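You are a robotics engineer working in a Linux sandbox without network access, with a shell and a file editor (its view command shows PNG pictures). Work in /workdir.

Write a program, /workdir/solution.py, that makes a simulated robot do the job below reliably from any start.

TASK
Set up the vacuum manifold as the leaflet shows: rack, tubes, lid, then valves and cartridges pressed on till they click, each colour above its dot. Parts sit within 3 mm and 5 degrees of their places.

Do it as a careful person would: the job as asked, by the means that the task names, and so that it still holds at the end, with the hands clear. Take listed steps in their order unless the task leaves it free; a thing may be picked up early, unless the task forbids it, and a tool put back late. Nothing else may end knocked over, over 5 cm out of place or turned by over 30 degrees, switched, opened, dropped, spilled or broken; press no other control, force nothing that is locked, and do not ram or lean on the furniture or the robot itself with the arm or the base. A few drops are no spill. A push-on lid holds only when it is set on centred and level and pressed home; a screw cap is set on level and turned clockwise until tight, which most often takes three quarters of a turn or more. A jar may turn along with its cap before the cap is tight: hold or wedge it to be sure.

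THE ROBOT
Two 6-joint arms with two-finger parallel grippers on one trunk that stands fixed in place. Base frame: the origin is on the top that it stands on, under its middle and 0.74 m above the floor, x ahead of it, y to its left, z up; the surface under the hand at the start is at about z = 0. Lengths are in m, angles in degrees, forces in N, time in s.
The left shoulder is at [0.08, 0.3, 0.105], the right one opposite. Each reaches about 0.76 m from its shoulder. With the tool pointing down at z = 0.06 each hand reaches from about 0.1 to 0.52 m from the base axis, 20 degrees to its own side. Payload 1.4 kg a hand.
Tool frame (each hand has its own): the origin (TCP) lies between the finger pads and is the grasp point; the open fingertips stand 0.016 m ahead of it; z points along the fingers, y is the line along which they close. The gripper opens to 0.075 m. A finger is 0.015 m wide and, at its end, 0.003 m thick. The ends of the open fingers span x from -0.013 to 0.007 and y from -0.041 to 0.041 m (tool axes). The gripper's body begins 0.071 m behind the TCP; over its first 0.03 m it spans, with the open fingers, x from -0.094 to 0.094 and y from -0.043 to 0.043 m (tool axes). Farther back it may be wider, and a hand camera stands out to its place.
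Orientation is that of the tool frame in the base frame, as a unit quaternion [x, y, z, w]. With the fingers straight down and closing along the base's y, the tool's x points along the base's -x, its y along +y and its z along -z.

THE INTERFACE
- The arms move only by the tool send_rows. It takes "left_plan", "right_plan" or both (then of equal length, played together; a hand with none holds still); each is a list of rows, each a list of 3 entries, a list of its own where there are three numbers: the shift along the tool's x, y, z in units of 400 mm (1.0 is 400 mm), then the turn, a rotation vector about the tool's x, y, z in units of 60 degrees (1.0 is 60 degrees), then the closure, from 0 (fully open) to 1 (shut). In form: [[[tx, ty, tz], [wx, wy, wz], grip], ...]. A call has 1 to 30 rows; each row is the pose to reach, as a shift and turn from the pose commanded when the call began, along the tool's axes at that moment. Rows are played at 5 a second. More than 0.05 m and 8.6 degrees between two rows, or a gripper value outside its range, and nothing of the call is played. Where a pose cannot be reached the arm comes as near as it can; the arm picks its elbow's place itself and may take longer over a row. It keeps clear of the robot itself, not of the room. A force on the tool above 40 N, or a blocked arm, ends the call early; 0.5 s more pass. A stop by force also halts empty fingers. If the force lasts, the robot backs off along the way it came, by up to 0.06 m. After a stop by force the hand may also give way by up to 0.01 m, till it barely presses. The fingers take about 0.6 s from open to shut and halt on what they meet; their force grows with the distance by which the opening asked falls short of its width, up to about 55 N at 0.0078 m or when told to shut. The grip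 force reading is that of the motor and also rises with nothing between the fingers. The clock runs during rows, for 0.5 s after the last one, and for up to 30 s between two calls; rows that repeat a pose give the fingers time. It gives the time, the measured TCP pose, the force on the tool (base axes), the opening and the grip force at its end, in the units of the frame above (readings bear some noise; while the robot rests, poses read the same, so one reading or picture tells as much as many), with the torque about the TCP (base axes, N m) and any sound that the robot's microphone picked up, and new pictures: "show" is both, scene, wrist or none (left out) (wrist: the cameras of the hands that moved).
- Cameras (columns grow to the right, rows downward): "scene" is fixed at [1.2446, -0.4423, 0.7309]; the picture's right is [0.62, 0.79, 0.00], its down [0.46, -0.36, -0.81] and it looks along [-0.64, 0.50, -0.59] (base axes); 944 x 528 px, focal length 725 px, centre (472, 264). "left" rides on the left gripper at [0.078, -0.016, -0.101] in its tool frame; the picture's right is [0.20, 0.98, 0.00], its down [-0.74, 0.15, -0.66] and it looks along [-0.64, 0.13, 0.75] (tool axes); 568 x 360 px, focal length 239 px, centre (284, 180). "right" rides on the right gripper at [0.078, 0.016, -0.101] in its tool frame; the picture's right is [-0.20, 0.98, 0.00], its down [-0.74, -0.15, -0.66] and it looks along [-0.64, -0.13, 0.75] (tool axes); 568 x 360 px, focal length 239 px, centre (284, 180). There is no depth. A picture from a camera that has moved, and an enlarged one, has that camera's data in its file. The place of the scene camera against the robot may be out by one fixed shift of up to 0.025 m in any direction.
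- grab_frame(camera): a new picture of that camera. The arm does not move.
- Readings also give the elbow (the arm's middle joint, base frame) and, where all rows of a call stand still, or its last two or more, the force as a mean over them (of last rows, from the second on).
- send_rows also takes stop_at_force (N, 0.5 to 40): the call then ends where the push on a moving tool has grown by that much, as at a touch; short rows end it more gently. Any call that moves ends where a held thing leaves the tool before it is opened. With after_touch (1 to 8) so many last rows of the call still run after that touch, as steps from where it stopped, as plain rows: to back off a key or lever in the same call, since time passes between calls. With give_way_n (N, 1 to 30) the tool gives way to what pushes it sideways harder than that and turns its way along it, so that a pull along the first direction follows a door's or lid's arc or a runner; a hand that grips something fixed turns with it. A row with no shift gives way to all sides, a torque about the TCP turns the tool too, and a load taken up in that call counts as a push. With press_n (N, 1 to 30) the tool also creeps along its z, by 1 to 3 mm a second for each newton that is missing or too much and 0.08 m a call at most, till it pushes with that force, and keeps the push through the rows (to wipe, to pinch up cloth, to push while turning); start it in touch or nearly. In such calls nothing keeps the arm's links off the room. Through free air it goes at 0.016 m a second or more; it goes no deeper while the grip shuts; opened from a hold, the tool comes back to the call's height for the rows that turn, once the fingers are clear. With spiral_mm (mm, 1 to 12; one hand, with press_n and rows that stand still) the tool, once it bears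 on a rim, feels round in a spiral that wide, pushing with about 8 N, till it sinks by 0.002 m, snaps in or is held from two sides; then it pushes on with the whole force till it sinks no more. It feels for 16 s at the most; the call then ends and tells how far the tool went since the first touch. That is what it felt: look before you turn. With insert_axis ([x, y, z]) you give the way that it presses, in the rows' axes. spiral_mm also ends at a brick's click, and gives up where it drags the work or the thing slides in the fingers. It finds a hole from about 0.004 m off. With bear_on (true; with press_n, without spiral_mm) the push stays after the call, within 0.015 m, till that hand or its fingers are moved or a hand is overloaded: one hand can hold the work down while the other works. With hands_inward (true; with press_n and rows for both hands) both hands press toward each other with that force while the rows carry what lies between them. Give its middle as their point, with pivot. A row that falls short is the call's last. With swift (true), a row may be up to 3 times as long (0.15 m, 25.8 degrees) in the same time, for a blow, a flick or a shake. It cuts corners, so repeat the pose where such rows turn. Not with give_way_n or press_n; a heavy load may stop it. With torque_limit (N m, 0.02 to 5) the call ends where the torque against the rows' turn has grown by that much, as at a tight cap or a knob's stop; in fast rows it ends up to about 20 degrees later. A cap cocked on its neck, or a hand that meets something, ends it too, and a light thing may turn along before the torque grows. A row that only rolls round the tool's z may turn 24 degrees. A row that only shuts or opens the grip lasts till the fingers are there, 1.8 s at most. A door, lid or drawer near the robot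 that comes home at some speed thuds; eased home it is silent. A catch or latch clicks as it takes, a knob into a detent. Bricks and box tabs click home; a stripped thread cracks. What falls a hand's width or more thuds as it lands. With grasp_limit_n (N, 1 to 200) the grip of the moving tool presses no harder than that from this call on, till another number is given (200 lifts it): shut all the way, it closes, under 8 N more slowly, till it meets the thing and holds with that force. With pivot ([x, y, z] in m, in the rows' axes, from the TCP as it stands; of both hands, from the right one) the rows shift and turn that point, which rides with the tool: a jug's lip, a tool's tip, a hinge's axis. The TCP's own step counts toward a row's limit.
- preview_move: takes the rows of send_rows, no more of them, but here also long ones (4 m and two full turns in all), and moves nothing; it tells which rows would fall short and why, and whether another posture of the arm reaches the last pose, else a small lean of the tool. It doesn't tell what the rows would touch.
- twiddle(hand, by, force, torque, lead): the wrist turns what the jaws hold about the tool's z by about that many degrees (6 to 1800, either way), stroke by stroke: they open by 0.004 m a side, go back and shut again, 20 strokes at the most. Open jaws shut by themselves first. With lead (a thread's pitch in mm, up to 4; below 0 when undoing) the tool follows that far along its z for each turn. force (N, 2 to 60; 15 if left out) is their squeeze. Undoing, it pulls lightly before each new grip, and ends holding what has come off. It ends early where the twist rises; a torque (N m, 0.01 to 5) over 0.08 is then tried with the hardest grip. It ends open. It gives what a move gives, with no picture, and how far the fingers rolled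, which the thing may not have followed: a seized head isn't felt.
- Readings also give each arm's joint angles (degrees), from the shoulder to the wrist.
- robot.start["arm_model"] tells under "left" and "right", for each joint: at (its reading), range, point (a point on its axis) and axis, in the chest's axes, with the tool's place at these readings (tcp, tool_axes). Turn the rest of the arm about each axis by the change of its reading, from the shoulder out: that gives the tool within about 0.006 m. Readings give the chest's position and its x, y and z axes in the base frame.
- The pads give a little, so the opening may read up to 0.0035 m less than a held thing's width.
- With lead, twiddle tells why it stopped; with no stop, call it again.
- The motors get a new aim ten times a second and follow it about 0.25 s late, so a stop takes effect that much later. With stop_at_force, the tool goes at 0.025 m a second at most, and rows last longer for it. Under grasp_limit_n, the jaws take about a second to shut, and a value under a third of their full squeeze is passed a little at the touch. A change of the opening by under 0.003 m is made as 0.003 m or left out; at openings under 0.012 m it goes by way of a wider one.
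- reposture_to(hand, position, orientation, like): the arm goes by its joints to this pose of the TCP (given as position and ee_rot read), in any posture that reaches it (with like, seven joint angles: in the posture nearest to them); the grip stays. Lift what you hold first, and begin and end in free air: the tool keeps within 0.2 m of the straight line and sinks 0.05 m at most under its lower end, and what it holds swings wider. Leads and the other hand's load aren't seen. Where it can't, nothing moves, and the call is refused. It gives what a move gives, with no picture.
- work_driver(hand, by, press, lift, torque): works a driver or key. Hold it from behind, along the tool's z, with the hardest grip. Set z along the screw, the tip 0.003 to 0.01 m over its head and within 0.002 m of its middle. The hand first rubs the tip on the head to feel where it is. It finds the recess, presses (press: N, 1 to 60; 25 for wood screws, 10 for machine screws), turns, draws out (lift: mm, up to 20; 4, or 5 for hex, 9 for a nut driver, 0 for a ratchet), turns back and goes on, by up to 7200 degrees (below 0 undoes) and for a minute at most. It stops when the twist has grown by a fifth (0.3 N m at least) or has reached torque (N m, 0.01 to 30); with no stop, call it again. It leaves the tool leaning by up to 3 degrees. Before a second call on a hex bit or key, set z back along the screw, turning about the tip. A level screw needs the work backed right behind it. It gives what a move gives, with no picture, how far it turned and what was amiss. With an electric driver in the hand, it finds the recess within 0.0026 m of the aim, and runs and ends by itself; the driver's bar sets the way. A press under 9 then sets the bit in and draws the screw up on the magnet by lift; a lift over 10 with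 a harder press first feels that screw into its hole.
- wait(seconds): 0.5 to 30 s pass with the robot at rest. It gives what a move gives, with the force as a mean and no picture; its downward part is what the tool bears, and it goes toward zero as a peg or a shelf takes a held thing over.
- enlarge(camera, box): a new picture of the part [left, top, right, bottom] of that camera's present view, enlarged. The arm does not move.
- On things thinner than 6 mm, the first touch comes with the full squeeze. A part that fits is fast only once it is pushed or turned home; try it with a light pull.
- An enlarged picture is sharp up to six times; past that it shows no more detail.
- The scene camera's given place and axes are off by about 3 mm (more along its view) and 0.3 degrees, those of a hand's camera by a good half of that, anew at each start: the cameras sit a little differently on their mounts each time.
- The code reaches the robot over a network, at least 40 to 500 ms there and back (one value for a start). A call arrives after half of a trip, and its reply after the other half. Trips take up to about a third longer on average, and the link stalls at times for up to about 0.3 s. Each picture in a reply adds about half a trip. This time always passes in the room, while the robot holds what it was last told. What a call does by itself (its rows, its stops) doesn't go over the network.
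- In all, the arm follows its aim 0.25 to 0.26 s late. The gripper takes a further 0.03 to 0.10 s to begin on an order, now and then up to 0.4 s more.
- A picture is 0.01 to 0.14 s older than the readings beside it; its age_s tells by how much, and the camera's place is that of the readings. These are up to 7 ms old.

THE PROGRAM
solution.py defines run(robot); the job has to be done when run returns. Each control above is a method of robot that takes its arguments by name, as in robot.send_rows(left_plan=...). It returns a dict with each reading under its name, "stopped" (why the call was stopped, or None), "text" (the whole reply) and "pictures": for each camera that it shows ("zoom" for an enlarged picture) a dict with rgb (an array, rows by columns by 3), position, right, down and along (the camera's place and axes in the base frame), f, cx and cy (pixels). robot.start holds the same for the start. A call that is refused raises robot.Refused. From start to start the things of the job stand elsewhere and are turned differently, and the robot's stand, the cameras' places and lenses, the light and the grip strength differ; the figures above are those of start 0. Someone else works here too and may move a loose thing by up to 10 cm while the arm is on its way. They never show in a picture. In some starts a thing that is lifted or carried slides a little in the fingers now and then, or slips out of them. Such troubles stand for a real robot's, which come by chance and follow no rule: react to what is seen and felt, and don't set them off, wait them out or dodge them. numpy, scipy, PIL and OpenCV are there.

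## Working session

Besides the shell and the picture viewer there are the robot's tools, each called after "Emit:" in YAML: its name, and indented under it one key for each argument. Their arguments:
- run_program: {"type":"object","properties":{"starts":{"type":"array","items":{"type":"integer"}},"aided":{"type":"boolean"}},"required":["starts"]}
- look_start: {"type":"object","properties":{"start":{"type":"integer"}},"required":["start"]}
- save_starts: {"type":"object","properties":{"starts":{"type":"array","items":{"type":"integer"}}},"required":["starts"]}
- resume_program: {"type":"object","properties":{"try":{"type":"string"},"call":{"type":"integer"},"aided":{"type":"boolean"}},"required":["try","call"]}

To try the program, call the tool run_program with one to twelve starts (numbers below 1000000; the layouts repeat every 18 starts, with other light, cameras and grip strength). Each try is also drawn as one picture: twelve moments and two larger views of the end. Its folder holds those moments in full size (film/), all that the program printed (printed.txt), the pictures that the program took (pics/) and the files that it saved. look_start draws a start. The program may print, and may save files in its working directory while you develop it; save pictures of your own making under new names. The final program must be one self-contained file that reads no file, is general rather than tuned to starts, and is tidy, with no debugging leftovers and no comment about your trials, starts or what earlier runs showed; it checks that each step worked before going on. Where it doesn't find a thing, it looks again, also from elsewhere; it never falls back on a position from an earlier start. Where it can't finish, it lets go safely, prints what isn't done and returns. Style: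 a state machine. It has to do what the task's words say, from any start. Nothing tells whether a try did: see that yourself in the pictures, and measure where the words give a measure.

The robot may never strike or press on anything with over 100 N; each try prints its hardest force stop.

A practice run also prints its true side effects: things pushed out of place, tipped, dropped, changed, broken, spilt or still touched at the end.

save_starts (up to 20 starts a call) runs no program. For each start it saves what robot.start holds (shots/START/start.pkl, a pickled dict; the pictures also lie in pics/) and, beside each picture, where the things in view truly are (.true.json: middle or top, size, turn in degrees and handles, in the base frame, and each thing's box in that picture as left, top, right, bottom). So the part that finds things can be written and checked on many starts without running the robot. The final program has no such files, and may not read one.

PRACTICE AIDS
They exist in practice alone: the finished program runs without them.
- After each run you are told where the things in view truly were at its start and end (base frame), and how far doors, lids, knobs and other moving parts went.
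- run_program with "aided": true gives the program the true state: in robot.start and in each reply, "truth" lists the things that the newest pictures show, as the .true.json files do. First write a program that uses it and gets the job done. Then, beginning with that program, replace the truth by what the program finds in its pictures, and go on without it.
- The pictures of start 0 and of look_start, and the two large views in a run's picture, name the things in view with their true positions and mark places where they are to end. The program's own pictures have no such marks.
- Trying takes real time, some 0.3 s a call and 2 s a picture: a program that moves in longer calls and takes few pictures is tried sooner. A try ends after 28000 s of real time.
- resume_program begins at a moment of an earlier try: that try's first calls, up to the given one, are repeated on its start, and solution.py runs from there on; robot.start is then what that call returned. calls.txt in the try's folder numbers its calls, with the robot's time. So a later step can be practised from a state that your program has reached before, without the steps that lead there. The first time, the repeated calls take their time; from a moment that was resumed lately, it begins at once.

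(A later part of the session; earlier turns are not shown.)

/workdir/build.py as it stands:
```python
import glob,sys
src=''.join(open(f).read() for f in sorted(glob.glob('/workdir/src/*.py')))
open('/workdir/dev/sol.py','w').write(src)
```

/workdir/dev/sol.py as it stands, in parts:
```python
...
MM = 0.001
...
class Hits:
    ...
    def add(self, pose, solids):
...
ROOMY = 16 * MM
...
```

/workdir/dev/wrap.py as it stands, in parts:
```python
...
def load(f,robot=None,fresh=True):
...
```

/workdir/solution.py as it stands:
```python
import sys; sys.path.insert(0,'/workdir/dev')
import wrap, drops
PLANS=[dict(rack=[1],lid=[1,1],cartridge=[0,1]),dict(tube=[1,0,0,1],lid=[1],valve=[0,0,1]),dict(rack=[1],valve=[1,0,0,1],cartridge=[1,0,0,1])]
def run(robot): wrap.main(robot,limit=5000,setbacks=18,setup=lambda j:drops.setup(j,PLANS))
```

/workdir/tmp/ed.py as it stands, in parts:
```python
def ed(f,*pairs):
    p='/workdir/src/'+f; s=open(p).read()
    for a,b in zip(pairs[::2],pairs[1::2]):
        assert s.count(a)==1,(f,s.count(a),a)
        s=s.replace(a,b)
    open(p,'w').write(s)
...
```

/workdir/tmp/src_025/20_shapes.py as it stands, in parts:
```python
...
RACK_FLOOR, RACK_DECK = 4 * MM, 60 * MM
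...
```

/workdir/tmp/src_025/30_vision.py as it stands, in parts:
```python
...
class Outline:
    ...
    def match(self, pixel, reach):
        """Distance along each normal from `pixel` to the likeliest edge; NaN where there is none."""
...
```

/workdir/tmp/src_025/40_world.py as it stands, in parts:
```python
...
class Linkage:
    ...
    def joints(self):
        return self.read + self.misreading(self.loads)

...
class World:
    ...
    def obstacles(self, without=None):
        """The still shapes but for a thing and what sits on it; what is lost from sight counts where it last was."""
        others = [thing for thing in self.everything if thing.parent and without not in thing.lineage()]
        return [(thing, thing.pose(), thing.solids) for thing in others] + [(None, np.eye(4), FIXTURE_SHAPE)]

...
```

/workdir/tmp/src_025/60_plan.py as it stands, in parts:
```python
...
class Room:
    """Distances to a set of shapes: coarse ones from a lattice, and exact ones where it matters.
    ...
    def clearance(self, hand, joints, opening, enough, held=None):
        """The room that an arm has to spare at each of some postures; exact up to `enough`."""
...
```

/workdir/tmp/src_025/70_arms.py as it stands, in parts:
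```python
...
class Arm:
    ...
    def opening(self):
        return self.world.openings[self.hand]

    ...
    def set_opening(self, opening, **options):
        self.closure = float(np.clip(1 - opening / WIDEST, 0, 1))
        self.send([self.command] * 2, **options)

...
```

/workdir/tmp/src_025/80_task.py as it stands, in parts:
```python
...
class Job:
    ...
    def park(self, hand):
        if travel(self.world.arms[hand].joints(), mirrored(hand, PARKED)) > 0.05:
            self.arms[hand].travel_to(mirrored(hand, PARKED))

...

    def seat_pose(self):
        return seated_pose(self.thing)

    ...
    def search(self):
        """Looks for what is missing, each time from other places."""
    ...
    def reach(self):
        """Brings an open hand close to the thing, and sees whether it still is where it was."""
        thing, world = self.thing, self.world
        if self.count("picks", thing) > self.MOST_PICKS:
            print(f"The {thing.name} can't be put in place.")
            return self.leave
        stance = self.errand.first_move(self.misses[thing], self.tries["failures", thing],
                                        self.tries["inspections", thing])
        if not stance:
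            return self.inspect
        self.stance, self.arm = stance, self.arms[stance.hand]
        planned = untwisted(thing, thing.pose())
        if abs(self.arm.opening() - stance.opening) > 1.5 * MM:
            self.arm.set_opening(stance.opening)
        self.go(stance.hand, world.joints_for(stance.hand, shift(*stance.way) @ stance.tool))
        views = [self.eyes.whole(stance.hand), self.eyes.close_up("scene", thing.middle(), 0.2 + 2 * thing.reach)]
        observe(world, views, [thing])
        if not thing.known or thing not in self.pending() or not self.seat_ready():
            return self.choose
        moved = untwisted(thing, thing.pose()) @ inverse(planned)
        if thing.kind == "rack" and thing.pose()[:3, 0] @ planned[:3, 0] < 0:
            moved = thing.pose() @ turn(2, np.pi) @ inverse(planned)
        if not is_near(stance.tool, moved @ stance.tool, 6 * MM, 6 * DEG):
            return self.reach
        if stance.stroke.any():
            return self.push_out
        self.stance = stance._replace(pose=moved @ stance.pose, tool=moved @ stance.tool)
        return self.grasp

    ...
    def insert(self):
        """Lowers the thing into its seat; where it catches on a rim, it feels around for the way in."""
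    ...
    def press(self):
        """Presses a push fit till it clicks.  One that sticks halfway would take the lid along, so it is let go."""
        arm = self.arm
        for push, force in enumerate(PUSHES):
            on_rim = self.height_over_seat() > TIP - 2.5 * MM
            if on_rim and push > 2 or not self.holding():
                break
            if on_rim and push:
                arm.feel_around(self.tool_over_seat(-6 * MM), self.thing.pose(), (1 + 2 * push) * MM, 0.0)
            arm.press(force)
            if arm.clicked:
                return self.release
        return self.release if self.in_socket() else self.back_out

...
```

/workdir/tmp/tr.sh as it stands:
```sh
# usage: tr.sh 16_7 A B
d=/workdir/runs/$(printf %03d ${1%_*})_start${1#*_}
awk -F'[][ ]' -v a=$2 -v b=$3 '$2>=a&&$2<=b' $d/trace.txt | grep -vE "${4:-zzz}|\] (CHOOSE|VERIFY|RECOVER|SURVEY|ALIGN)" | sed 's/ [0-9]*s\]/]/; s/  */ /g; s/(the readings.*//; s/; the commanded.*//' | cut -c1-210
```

View /workdir/tmp/m.png

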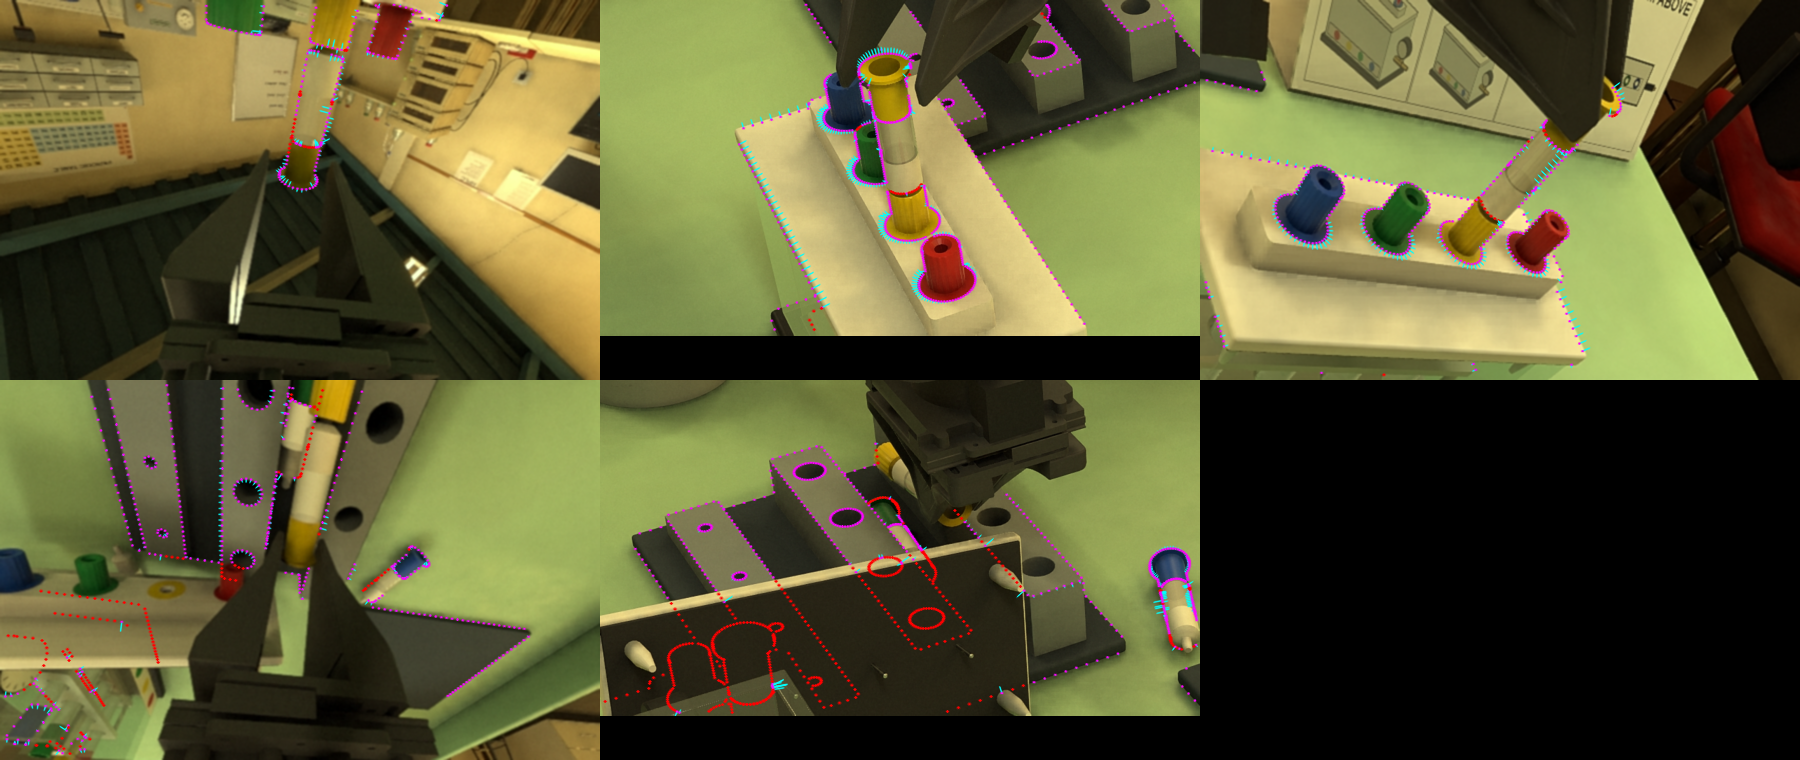

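```bash
cd /workdir/tmp; cat > e1.py <<'E'
from ed import *
ed('80_task.py','''        if abs(self.arm.opening() - stance.opening) > 1.5 * MM:
            self.arm.set_opening(stance.opening)
''','''        if abs(self.arm.opening() - stance.opening) > 1.5 * MM:
            self.reopen(stance.opening)
''','''    def seat_pose(self):
''','''    def reopen(self, opening):
        """Sets the opening of the empty hand, somewhere else if the fingers would meet something here."""
        arm, room, steps = self.arm, Room(self.world, self.world.obstacles()), 20
        postures, openings = np.tile(arm.linkage.joints(), (steps, 1)), np.linspace(arm.opening(), opening, steps)
        if room.clearance(arm.hand, postures, openings, ROOMY).min() < 3 * MM:
            self.park(arm.hand)
        arm.set_opening(opening)

    def seat_pose(self):
''')
E
python3 e1.py; cd ..; python3 build.py; cd tmp; cat > ro.py <<'E'
import sys,re,glob; sys.path.insert(0,'/workdir/dev')
from util import *
import wrap as W
n=0;k=0
for d in sorted(glob.glob('/workdir/runs/025_start*')):
    L=open(d+'/trace.txt').read().splitlines()
    for i,l in enumerate(L):
        m=re.match(r'\[(\d+) \d+s\] REACH',l)
        if not m: continue
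        nxt=[x for x in L[i+1:i+6] if 'GRASP' in x or 'PUSH_OUT' in x]
        if not nxt: continue
        hand='left' if ' left ' in nxt[0] else 'right'
        o=float(re.search(r'open (\d+)',nxt[0]).group(1))/1000 if 'GRASP' in nxt[0] else .006
        job,nm=W.load(f'{d}/snap/s{m.group(1)}.pkl',fresh=False); arm=job.arms[hand]
        n+=1
        if abs(arm.opening()-o)<=.0015: continue
        g=Room(job.world,job.world.obstacles()).clearance(hand,np.tile(arm.linkage.joints(),(20,1)),np.linspace(arm.opening(),o,20),ROOMY)
        if g.min()<.006: k+=1; print(d[-2:],m.group(1),'%.0f->%.0f'%(arm.opening()*1e3,o*1e3),(g[[0,g.argmin()]]*1e3).round(1))
print(n,k)
E
python3 ro.py; grep -n "Setback\|DROP" ../runs/025_start92/trace.txt | cut -c1-220
```

```text
84 613 34->6 [ 5.1 -6.1]
86 654 33->26 [4.7 1.1]
87 170 27->34 [5.1 5.1]
88 374 34->27 [3.6 3.6]
92 189 28->34 [4.7 4.7]
201 5
24:[55 152s] STAGED DROP rack row 8 of 16
25:[55 152s] !! Setback: the left arm stopped (staged): the held thing left the tool
156:[311 750s] STAGED DROP blue valve row 4 of 17
157:[311 750s] !! Setback: the left arm stopped (staged): the held thing left the tool
199:[392 968s] STAGED DROP green valve row 7 of 18
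200:[392 968s] !! Setback: the left arm stopped (staged): the held thing left the tool
230:[451 1137s] !! Setback: the left arm stopped in row 5 (left hand): the force on the tool passed its limit at 40 N (the readings are from after the stop); the commanded pose is now the measured one
241:[468 1172s] !! Setback: the left arm stopped in row 6 (left hand): the force on the tool passed its limit at 40 N (the readings are from after the stop); the commanded pose is now the measured one
310:[599 1494s] STAGED DROP blue cartridge row 9 of 22
311:[599 1494s] !! Setback: the left arm stopped (staged): the held thing left the tool
350:[681 1708s] STAGED DROP green cartridge row 5 of 20
351:[681 1708s] !! Setback: the left arm stopped (staged): the held thing left the tool
```

```bash
cd /workdir/tmp; sh tr.sh 25_92 385 490 | cut -c1-190
```

```text
[385] settle 0.8 in 1
[388] settle 0.8 in 2
[390] CARRY w 15.1 
[391] send_rows TEXT ['heard: thud'] None
[392] STAGED DROP green valve row 7 of 18
[392] !! Setback: the left arm stopped (staged): the held thing left the tool
[392] SEARCH 
[400] look 6.0s left hand [-0.2 -0.3 0. ] green valve@bench [312.2 -11.4 20. ] l118.2 y95.8;
[400] REACH green valve 
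[406] look 3.1s left hand [ 0.4 0.1 -0.8] 
[406] REACH green valve 
[413] look 3.6s right hand [ 0.1 -0.8 0.4] 
[413] GRASP green valve@bench [311.7 -12.1 19.6] l105.2 y79.8 right slant 135 at [-7.8 0. 9.4] open 22 cost 7.4 q [ 40. 20. 105. 36. -26. -29.] 
[415] settle 0.5 in 2
[417] settle 1.0 in 1
[419] CARRY w 14.6 
[420] LAY_DOWN 
[422] look 0.4s right hand [ 0.7 -0.2 -0.7] inhand [-1.7 -0. -0.4 0. -1.4 0. ];
[426] REACH green valve 
[432] look 1.7s left hand [0.2 0.7 0.4] 
[432] GRASP green valve@bench [305.8 263.1 7.8] l90.1 y41.4 left slant 82 at [-11.2 0. 19.6] open 34 cost 1.4 q [ 1. 14. 117. 56. 5. -40.] 
[433] settle 0.6 in 1
[435] settle 0.5 in 1
[437] CARRY w 14.6 
[443] look 1.6s left hand [ 0.1 0.2 -0.7] inhand [-0.6 -0. -1.2 0. 1.4 -0. ];
[446] settle 0.7 in 2
[449] look 2.0s left hand [ 0. -0.2 -0.4] inhand [-0.3 0. -0.2 -0. 0.7 -0. ];
[449] settle 0.9 in 0
[449] SET_ON off [-0.4 0.3 14.5 -0.1 0.4 0. ] 
[450] PRESS off [ 2. -1.5 5.8 0.1 -1. 0. ] 
[451] send_rows TEXT [] stopped in row 5 (left hand): the force on the tool passed its limit at 40 N 
[451] !! Setback: the left arm stopped in row 5 (left hand): the force on the tool passed its limit at 40 N 
[453] CARRY w 14.6 
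[460] look 1.4s left hand [ 0.1 -1. -1.2] inhand [-0.4 0. 0.1 -0. 0.2 -0. ];
[462] settle 0.8 in 1
[465] look 1.8s left hand [0.1 0.4 0.4] inhand [-0.3 0. -0.3 -0. 1.1 -0. ];
[466] settle 1.0 in 1
[466] SET_ON off [-0.5 -0.1 15. -0.4 0.2 0. ] 
[467] PRESS off [ 1. 0. 5.6 0.2 -0.7 0. ] 
[468] send_rows TEXT [] stopped in row 6 (left hand): the force on the tool passed its limit at 40 N 
[468] !! Setback: the left arm stopped in row 6 (left hand): the force on the tool passed its limit at 40 N 
[470] CARRY w 14.6 
[477] look 1.4s left hand [-1. -2.4 -0.2] inhand [ 0.2 0. 0.3 -0. 1.2 -0.1];
[479] settle 0.3 in 1
[482] look 1.3s left hand [-0.2 -1.2 -1. ] inhand [-0.2 -0. -0.6 0. 0.6 -0. ];
[485] settle 0.9 in 3
[485] SET_ON off [-0.2 0.5 13.7 0.2 0.2 -0. ] 
[486] PRESS off [-0.3 -0.1 7.1 0.5 -1. 0. ] 
[487] send_rows TEXT ['heard: snap'] None
[487] press 25.0 height 0.1
[487] RELEASE off [-0.6 -1. 0.1 0.1 -0.4 0. ] 
```

```bash
cd /workdir; python3 build.py; cp solution.py tmp/stub_025.py; cp dev/sol.py solution.py; awk 'length>120' solution.py | wc -l; wc solution.py; python3 - <<'E'
import ast,collections,re
s=open('solution.py').read(); t=ast.parse(s)
words=collections.Counter(re.findall(r'[A-Za-z_]\w*',re.sub(r'""".*?"""','',s,flags=re.S)))
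defs=set()
for n in ast.walk(t):
    if isinstance(n,(ast.FunctionDef,ast.ClassDef)): defs.add(n.name)
    elif isinstance(n,ast.Name) and isinstance(n.ctx,ast.Store): defs.add(n.id)
    elif isinstance(n,ast.Attribute) and isinstance(n.ctx,ast.Store): defs.add(n.attr)
    elif isinstance(n,ast.alias): defs.add(n.asname or n.name)
print('once:',[d for d in defs if words[d]<2])
for f in ast.walk(t):
    if isinstance(f,ast.FunctionDef):
        st={n.id for n in ast.walk(f) if isinstance(n,ast.Name) and isinstance(n.ctx,ast.Store)}|{a.arg for a in f.args.args}
        ld={n.id for n in ast.walk(f) if isinstance(n,ast.Name) and isinstance(n.ctx,ast.Load)}
        u=st-ld-{'_','self'}
        if u: print(f.name,u)
print(re.findall(r'.*(?:open\(|truth|pickle|print\().*',s))
E
head -30 solution.py
```

```text
0
  2696  16761 142985 solution.py
once: ['__getitem__', 'RACK_DECK']
carry {'thing'}
['                print(f"Setback: {setback}")', '        print("Not in place: " + ", ".join(undone) if undone else "The manifold is set up.")', '    def reopen(self, opening):', '            print(f"The {missing[0].name} can\'t be found.")', '            print(f"The {thing.name} can\'t be put in place.")', '            self.reopen(stance.opening)']
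"""Sets up a vacuum manifold: rack, tubes, lid, valves and cartridges.

The program keeps a solid model of the bench.  Every picture is matched against that model, and
one Kalman filter turns the matches into the places of the things, the errors of the cameras and
the errors of the arms.  Grasps and paths are searched in the same model.  A state machine takes
the parts in the leaflet's order and checks each one before it goes on.
Units are metres, radians and newtons; poses are 4 x 4 matrices.
"""
import collections
import functools
import itertools
import re

import cv2
import numpy as np
from scipy import ndimage
from scipy.sparse.csgraph import dijkstra
from scipy.spatial import ConvexHull, cKDTree
from scipy.spatial.transform import Rotation

MM = 0.001
DEG = np.pi / 180
UP = np.array([0.0, 0.0, 1.0])
RANDOM = np.random.default_rng(0)


# ---------------------------------------------------------------------------------------------
# Poses
# ---------------------------------------------------------------------------------------------
```

```bash
cd /workdir; grep -n "RACK_DECK" src/*; grep -n "def carry" -A8 src/80_task.py
```

```text
src/20_shapes.py:137:RACK_FLOOR, RACK_DECK = 4 * MM, 60 * MM
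276:    def carry(self):
277-        """Takes the thing over its seat, or over a free spot from where it can be taken better."""
278-        thing, arm = self.thing, self.arm
279-        seat_open = self.count("carries") <= 5 and self.seat_ready()
280-        stance, at_seat = self.errand.put_down(arm.hand, seat_open)
281-        if not stance or self.tries["carries", ] > 8:
282-            return self.set_down
283-        self.stance = stance
284-        self.go(arm.hand, self.world.joints_for(arm.hand, shift(z=stance.lift) @ stance.tool))
```

```bash
cd /workdir/tmp; cat > e2.py <<'E'
from ed import *
ed('20_shapes.py','RACK_FLOOR, RACK_DECK = 4 * MM, 60 * MM','RACK_FLOOR = 4 * MM')
ed('80_task.py','''        thing, arm = self.thing, self.arm
        seat_open =''','''        arm = self.arm
        seat_open =''')
E
python3 e2.py; cd ..; python3 build.py; cp dev/sol.py solution.py; python3 -c "import solution"; cp solution.py tmp/solution_026.py; rm -rf tmp/src_026; cp -r src tmp/src_026; df -h /workdir | tail -1
```

```text
/dev/vda        252G   22G   60G  27% /
```

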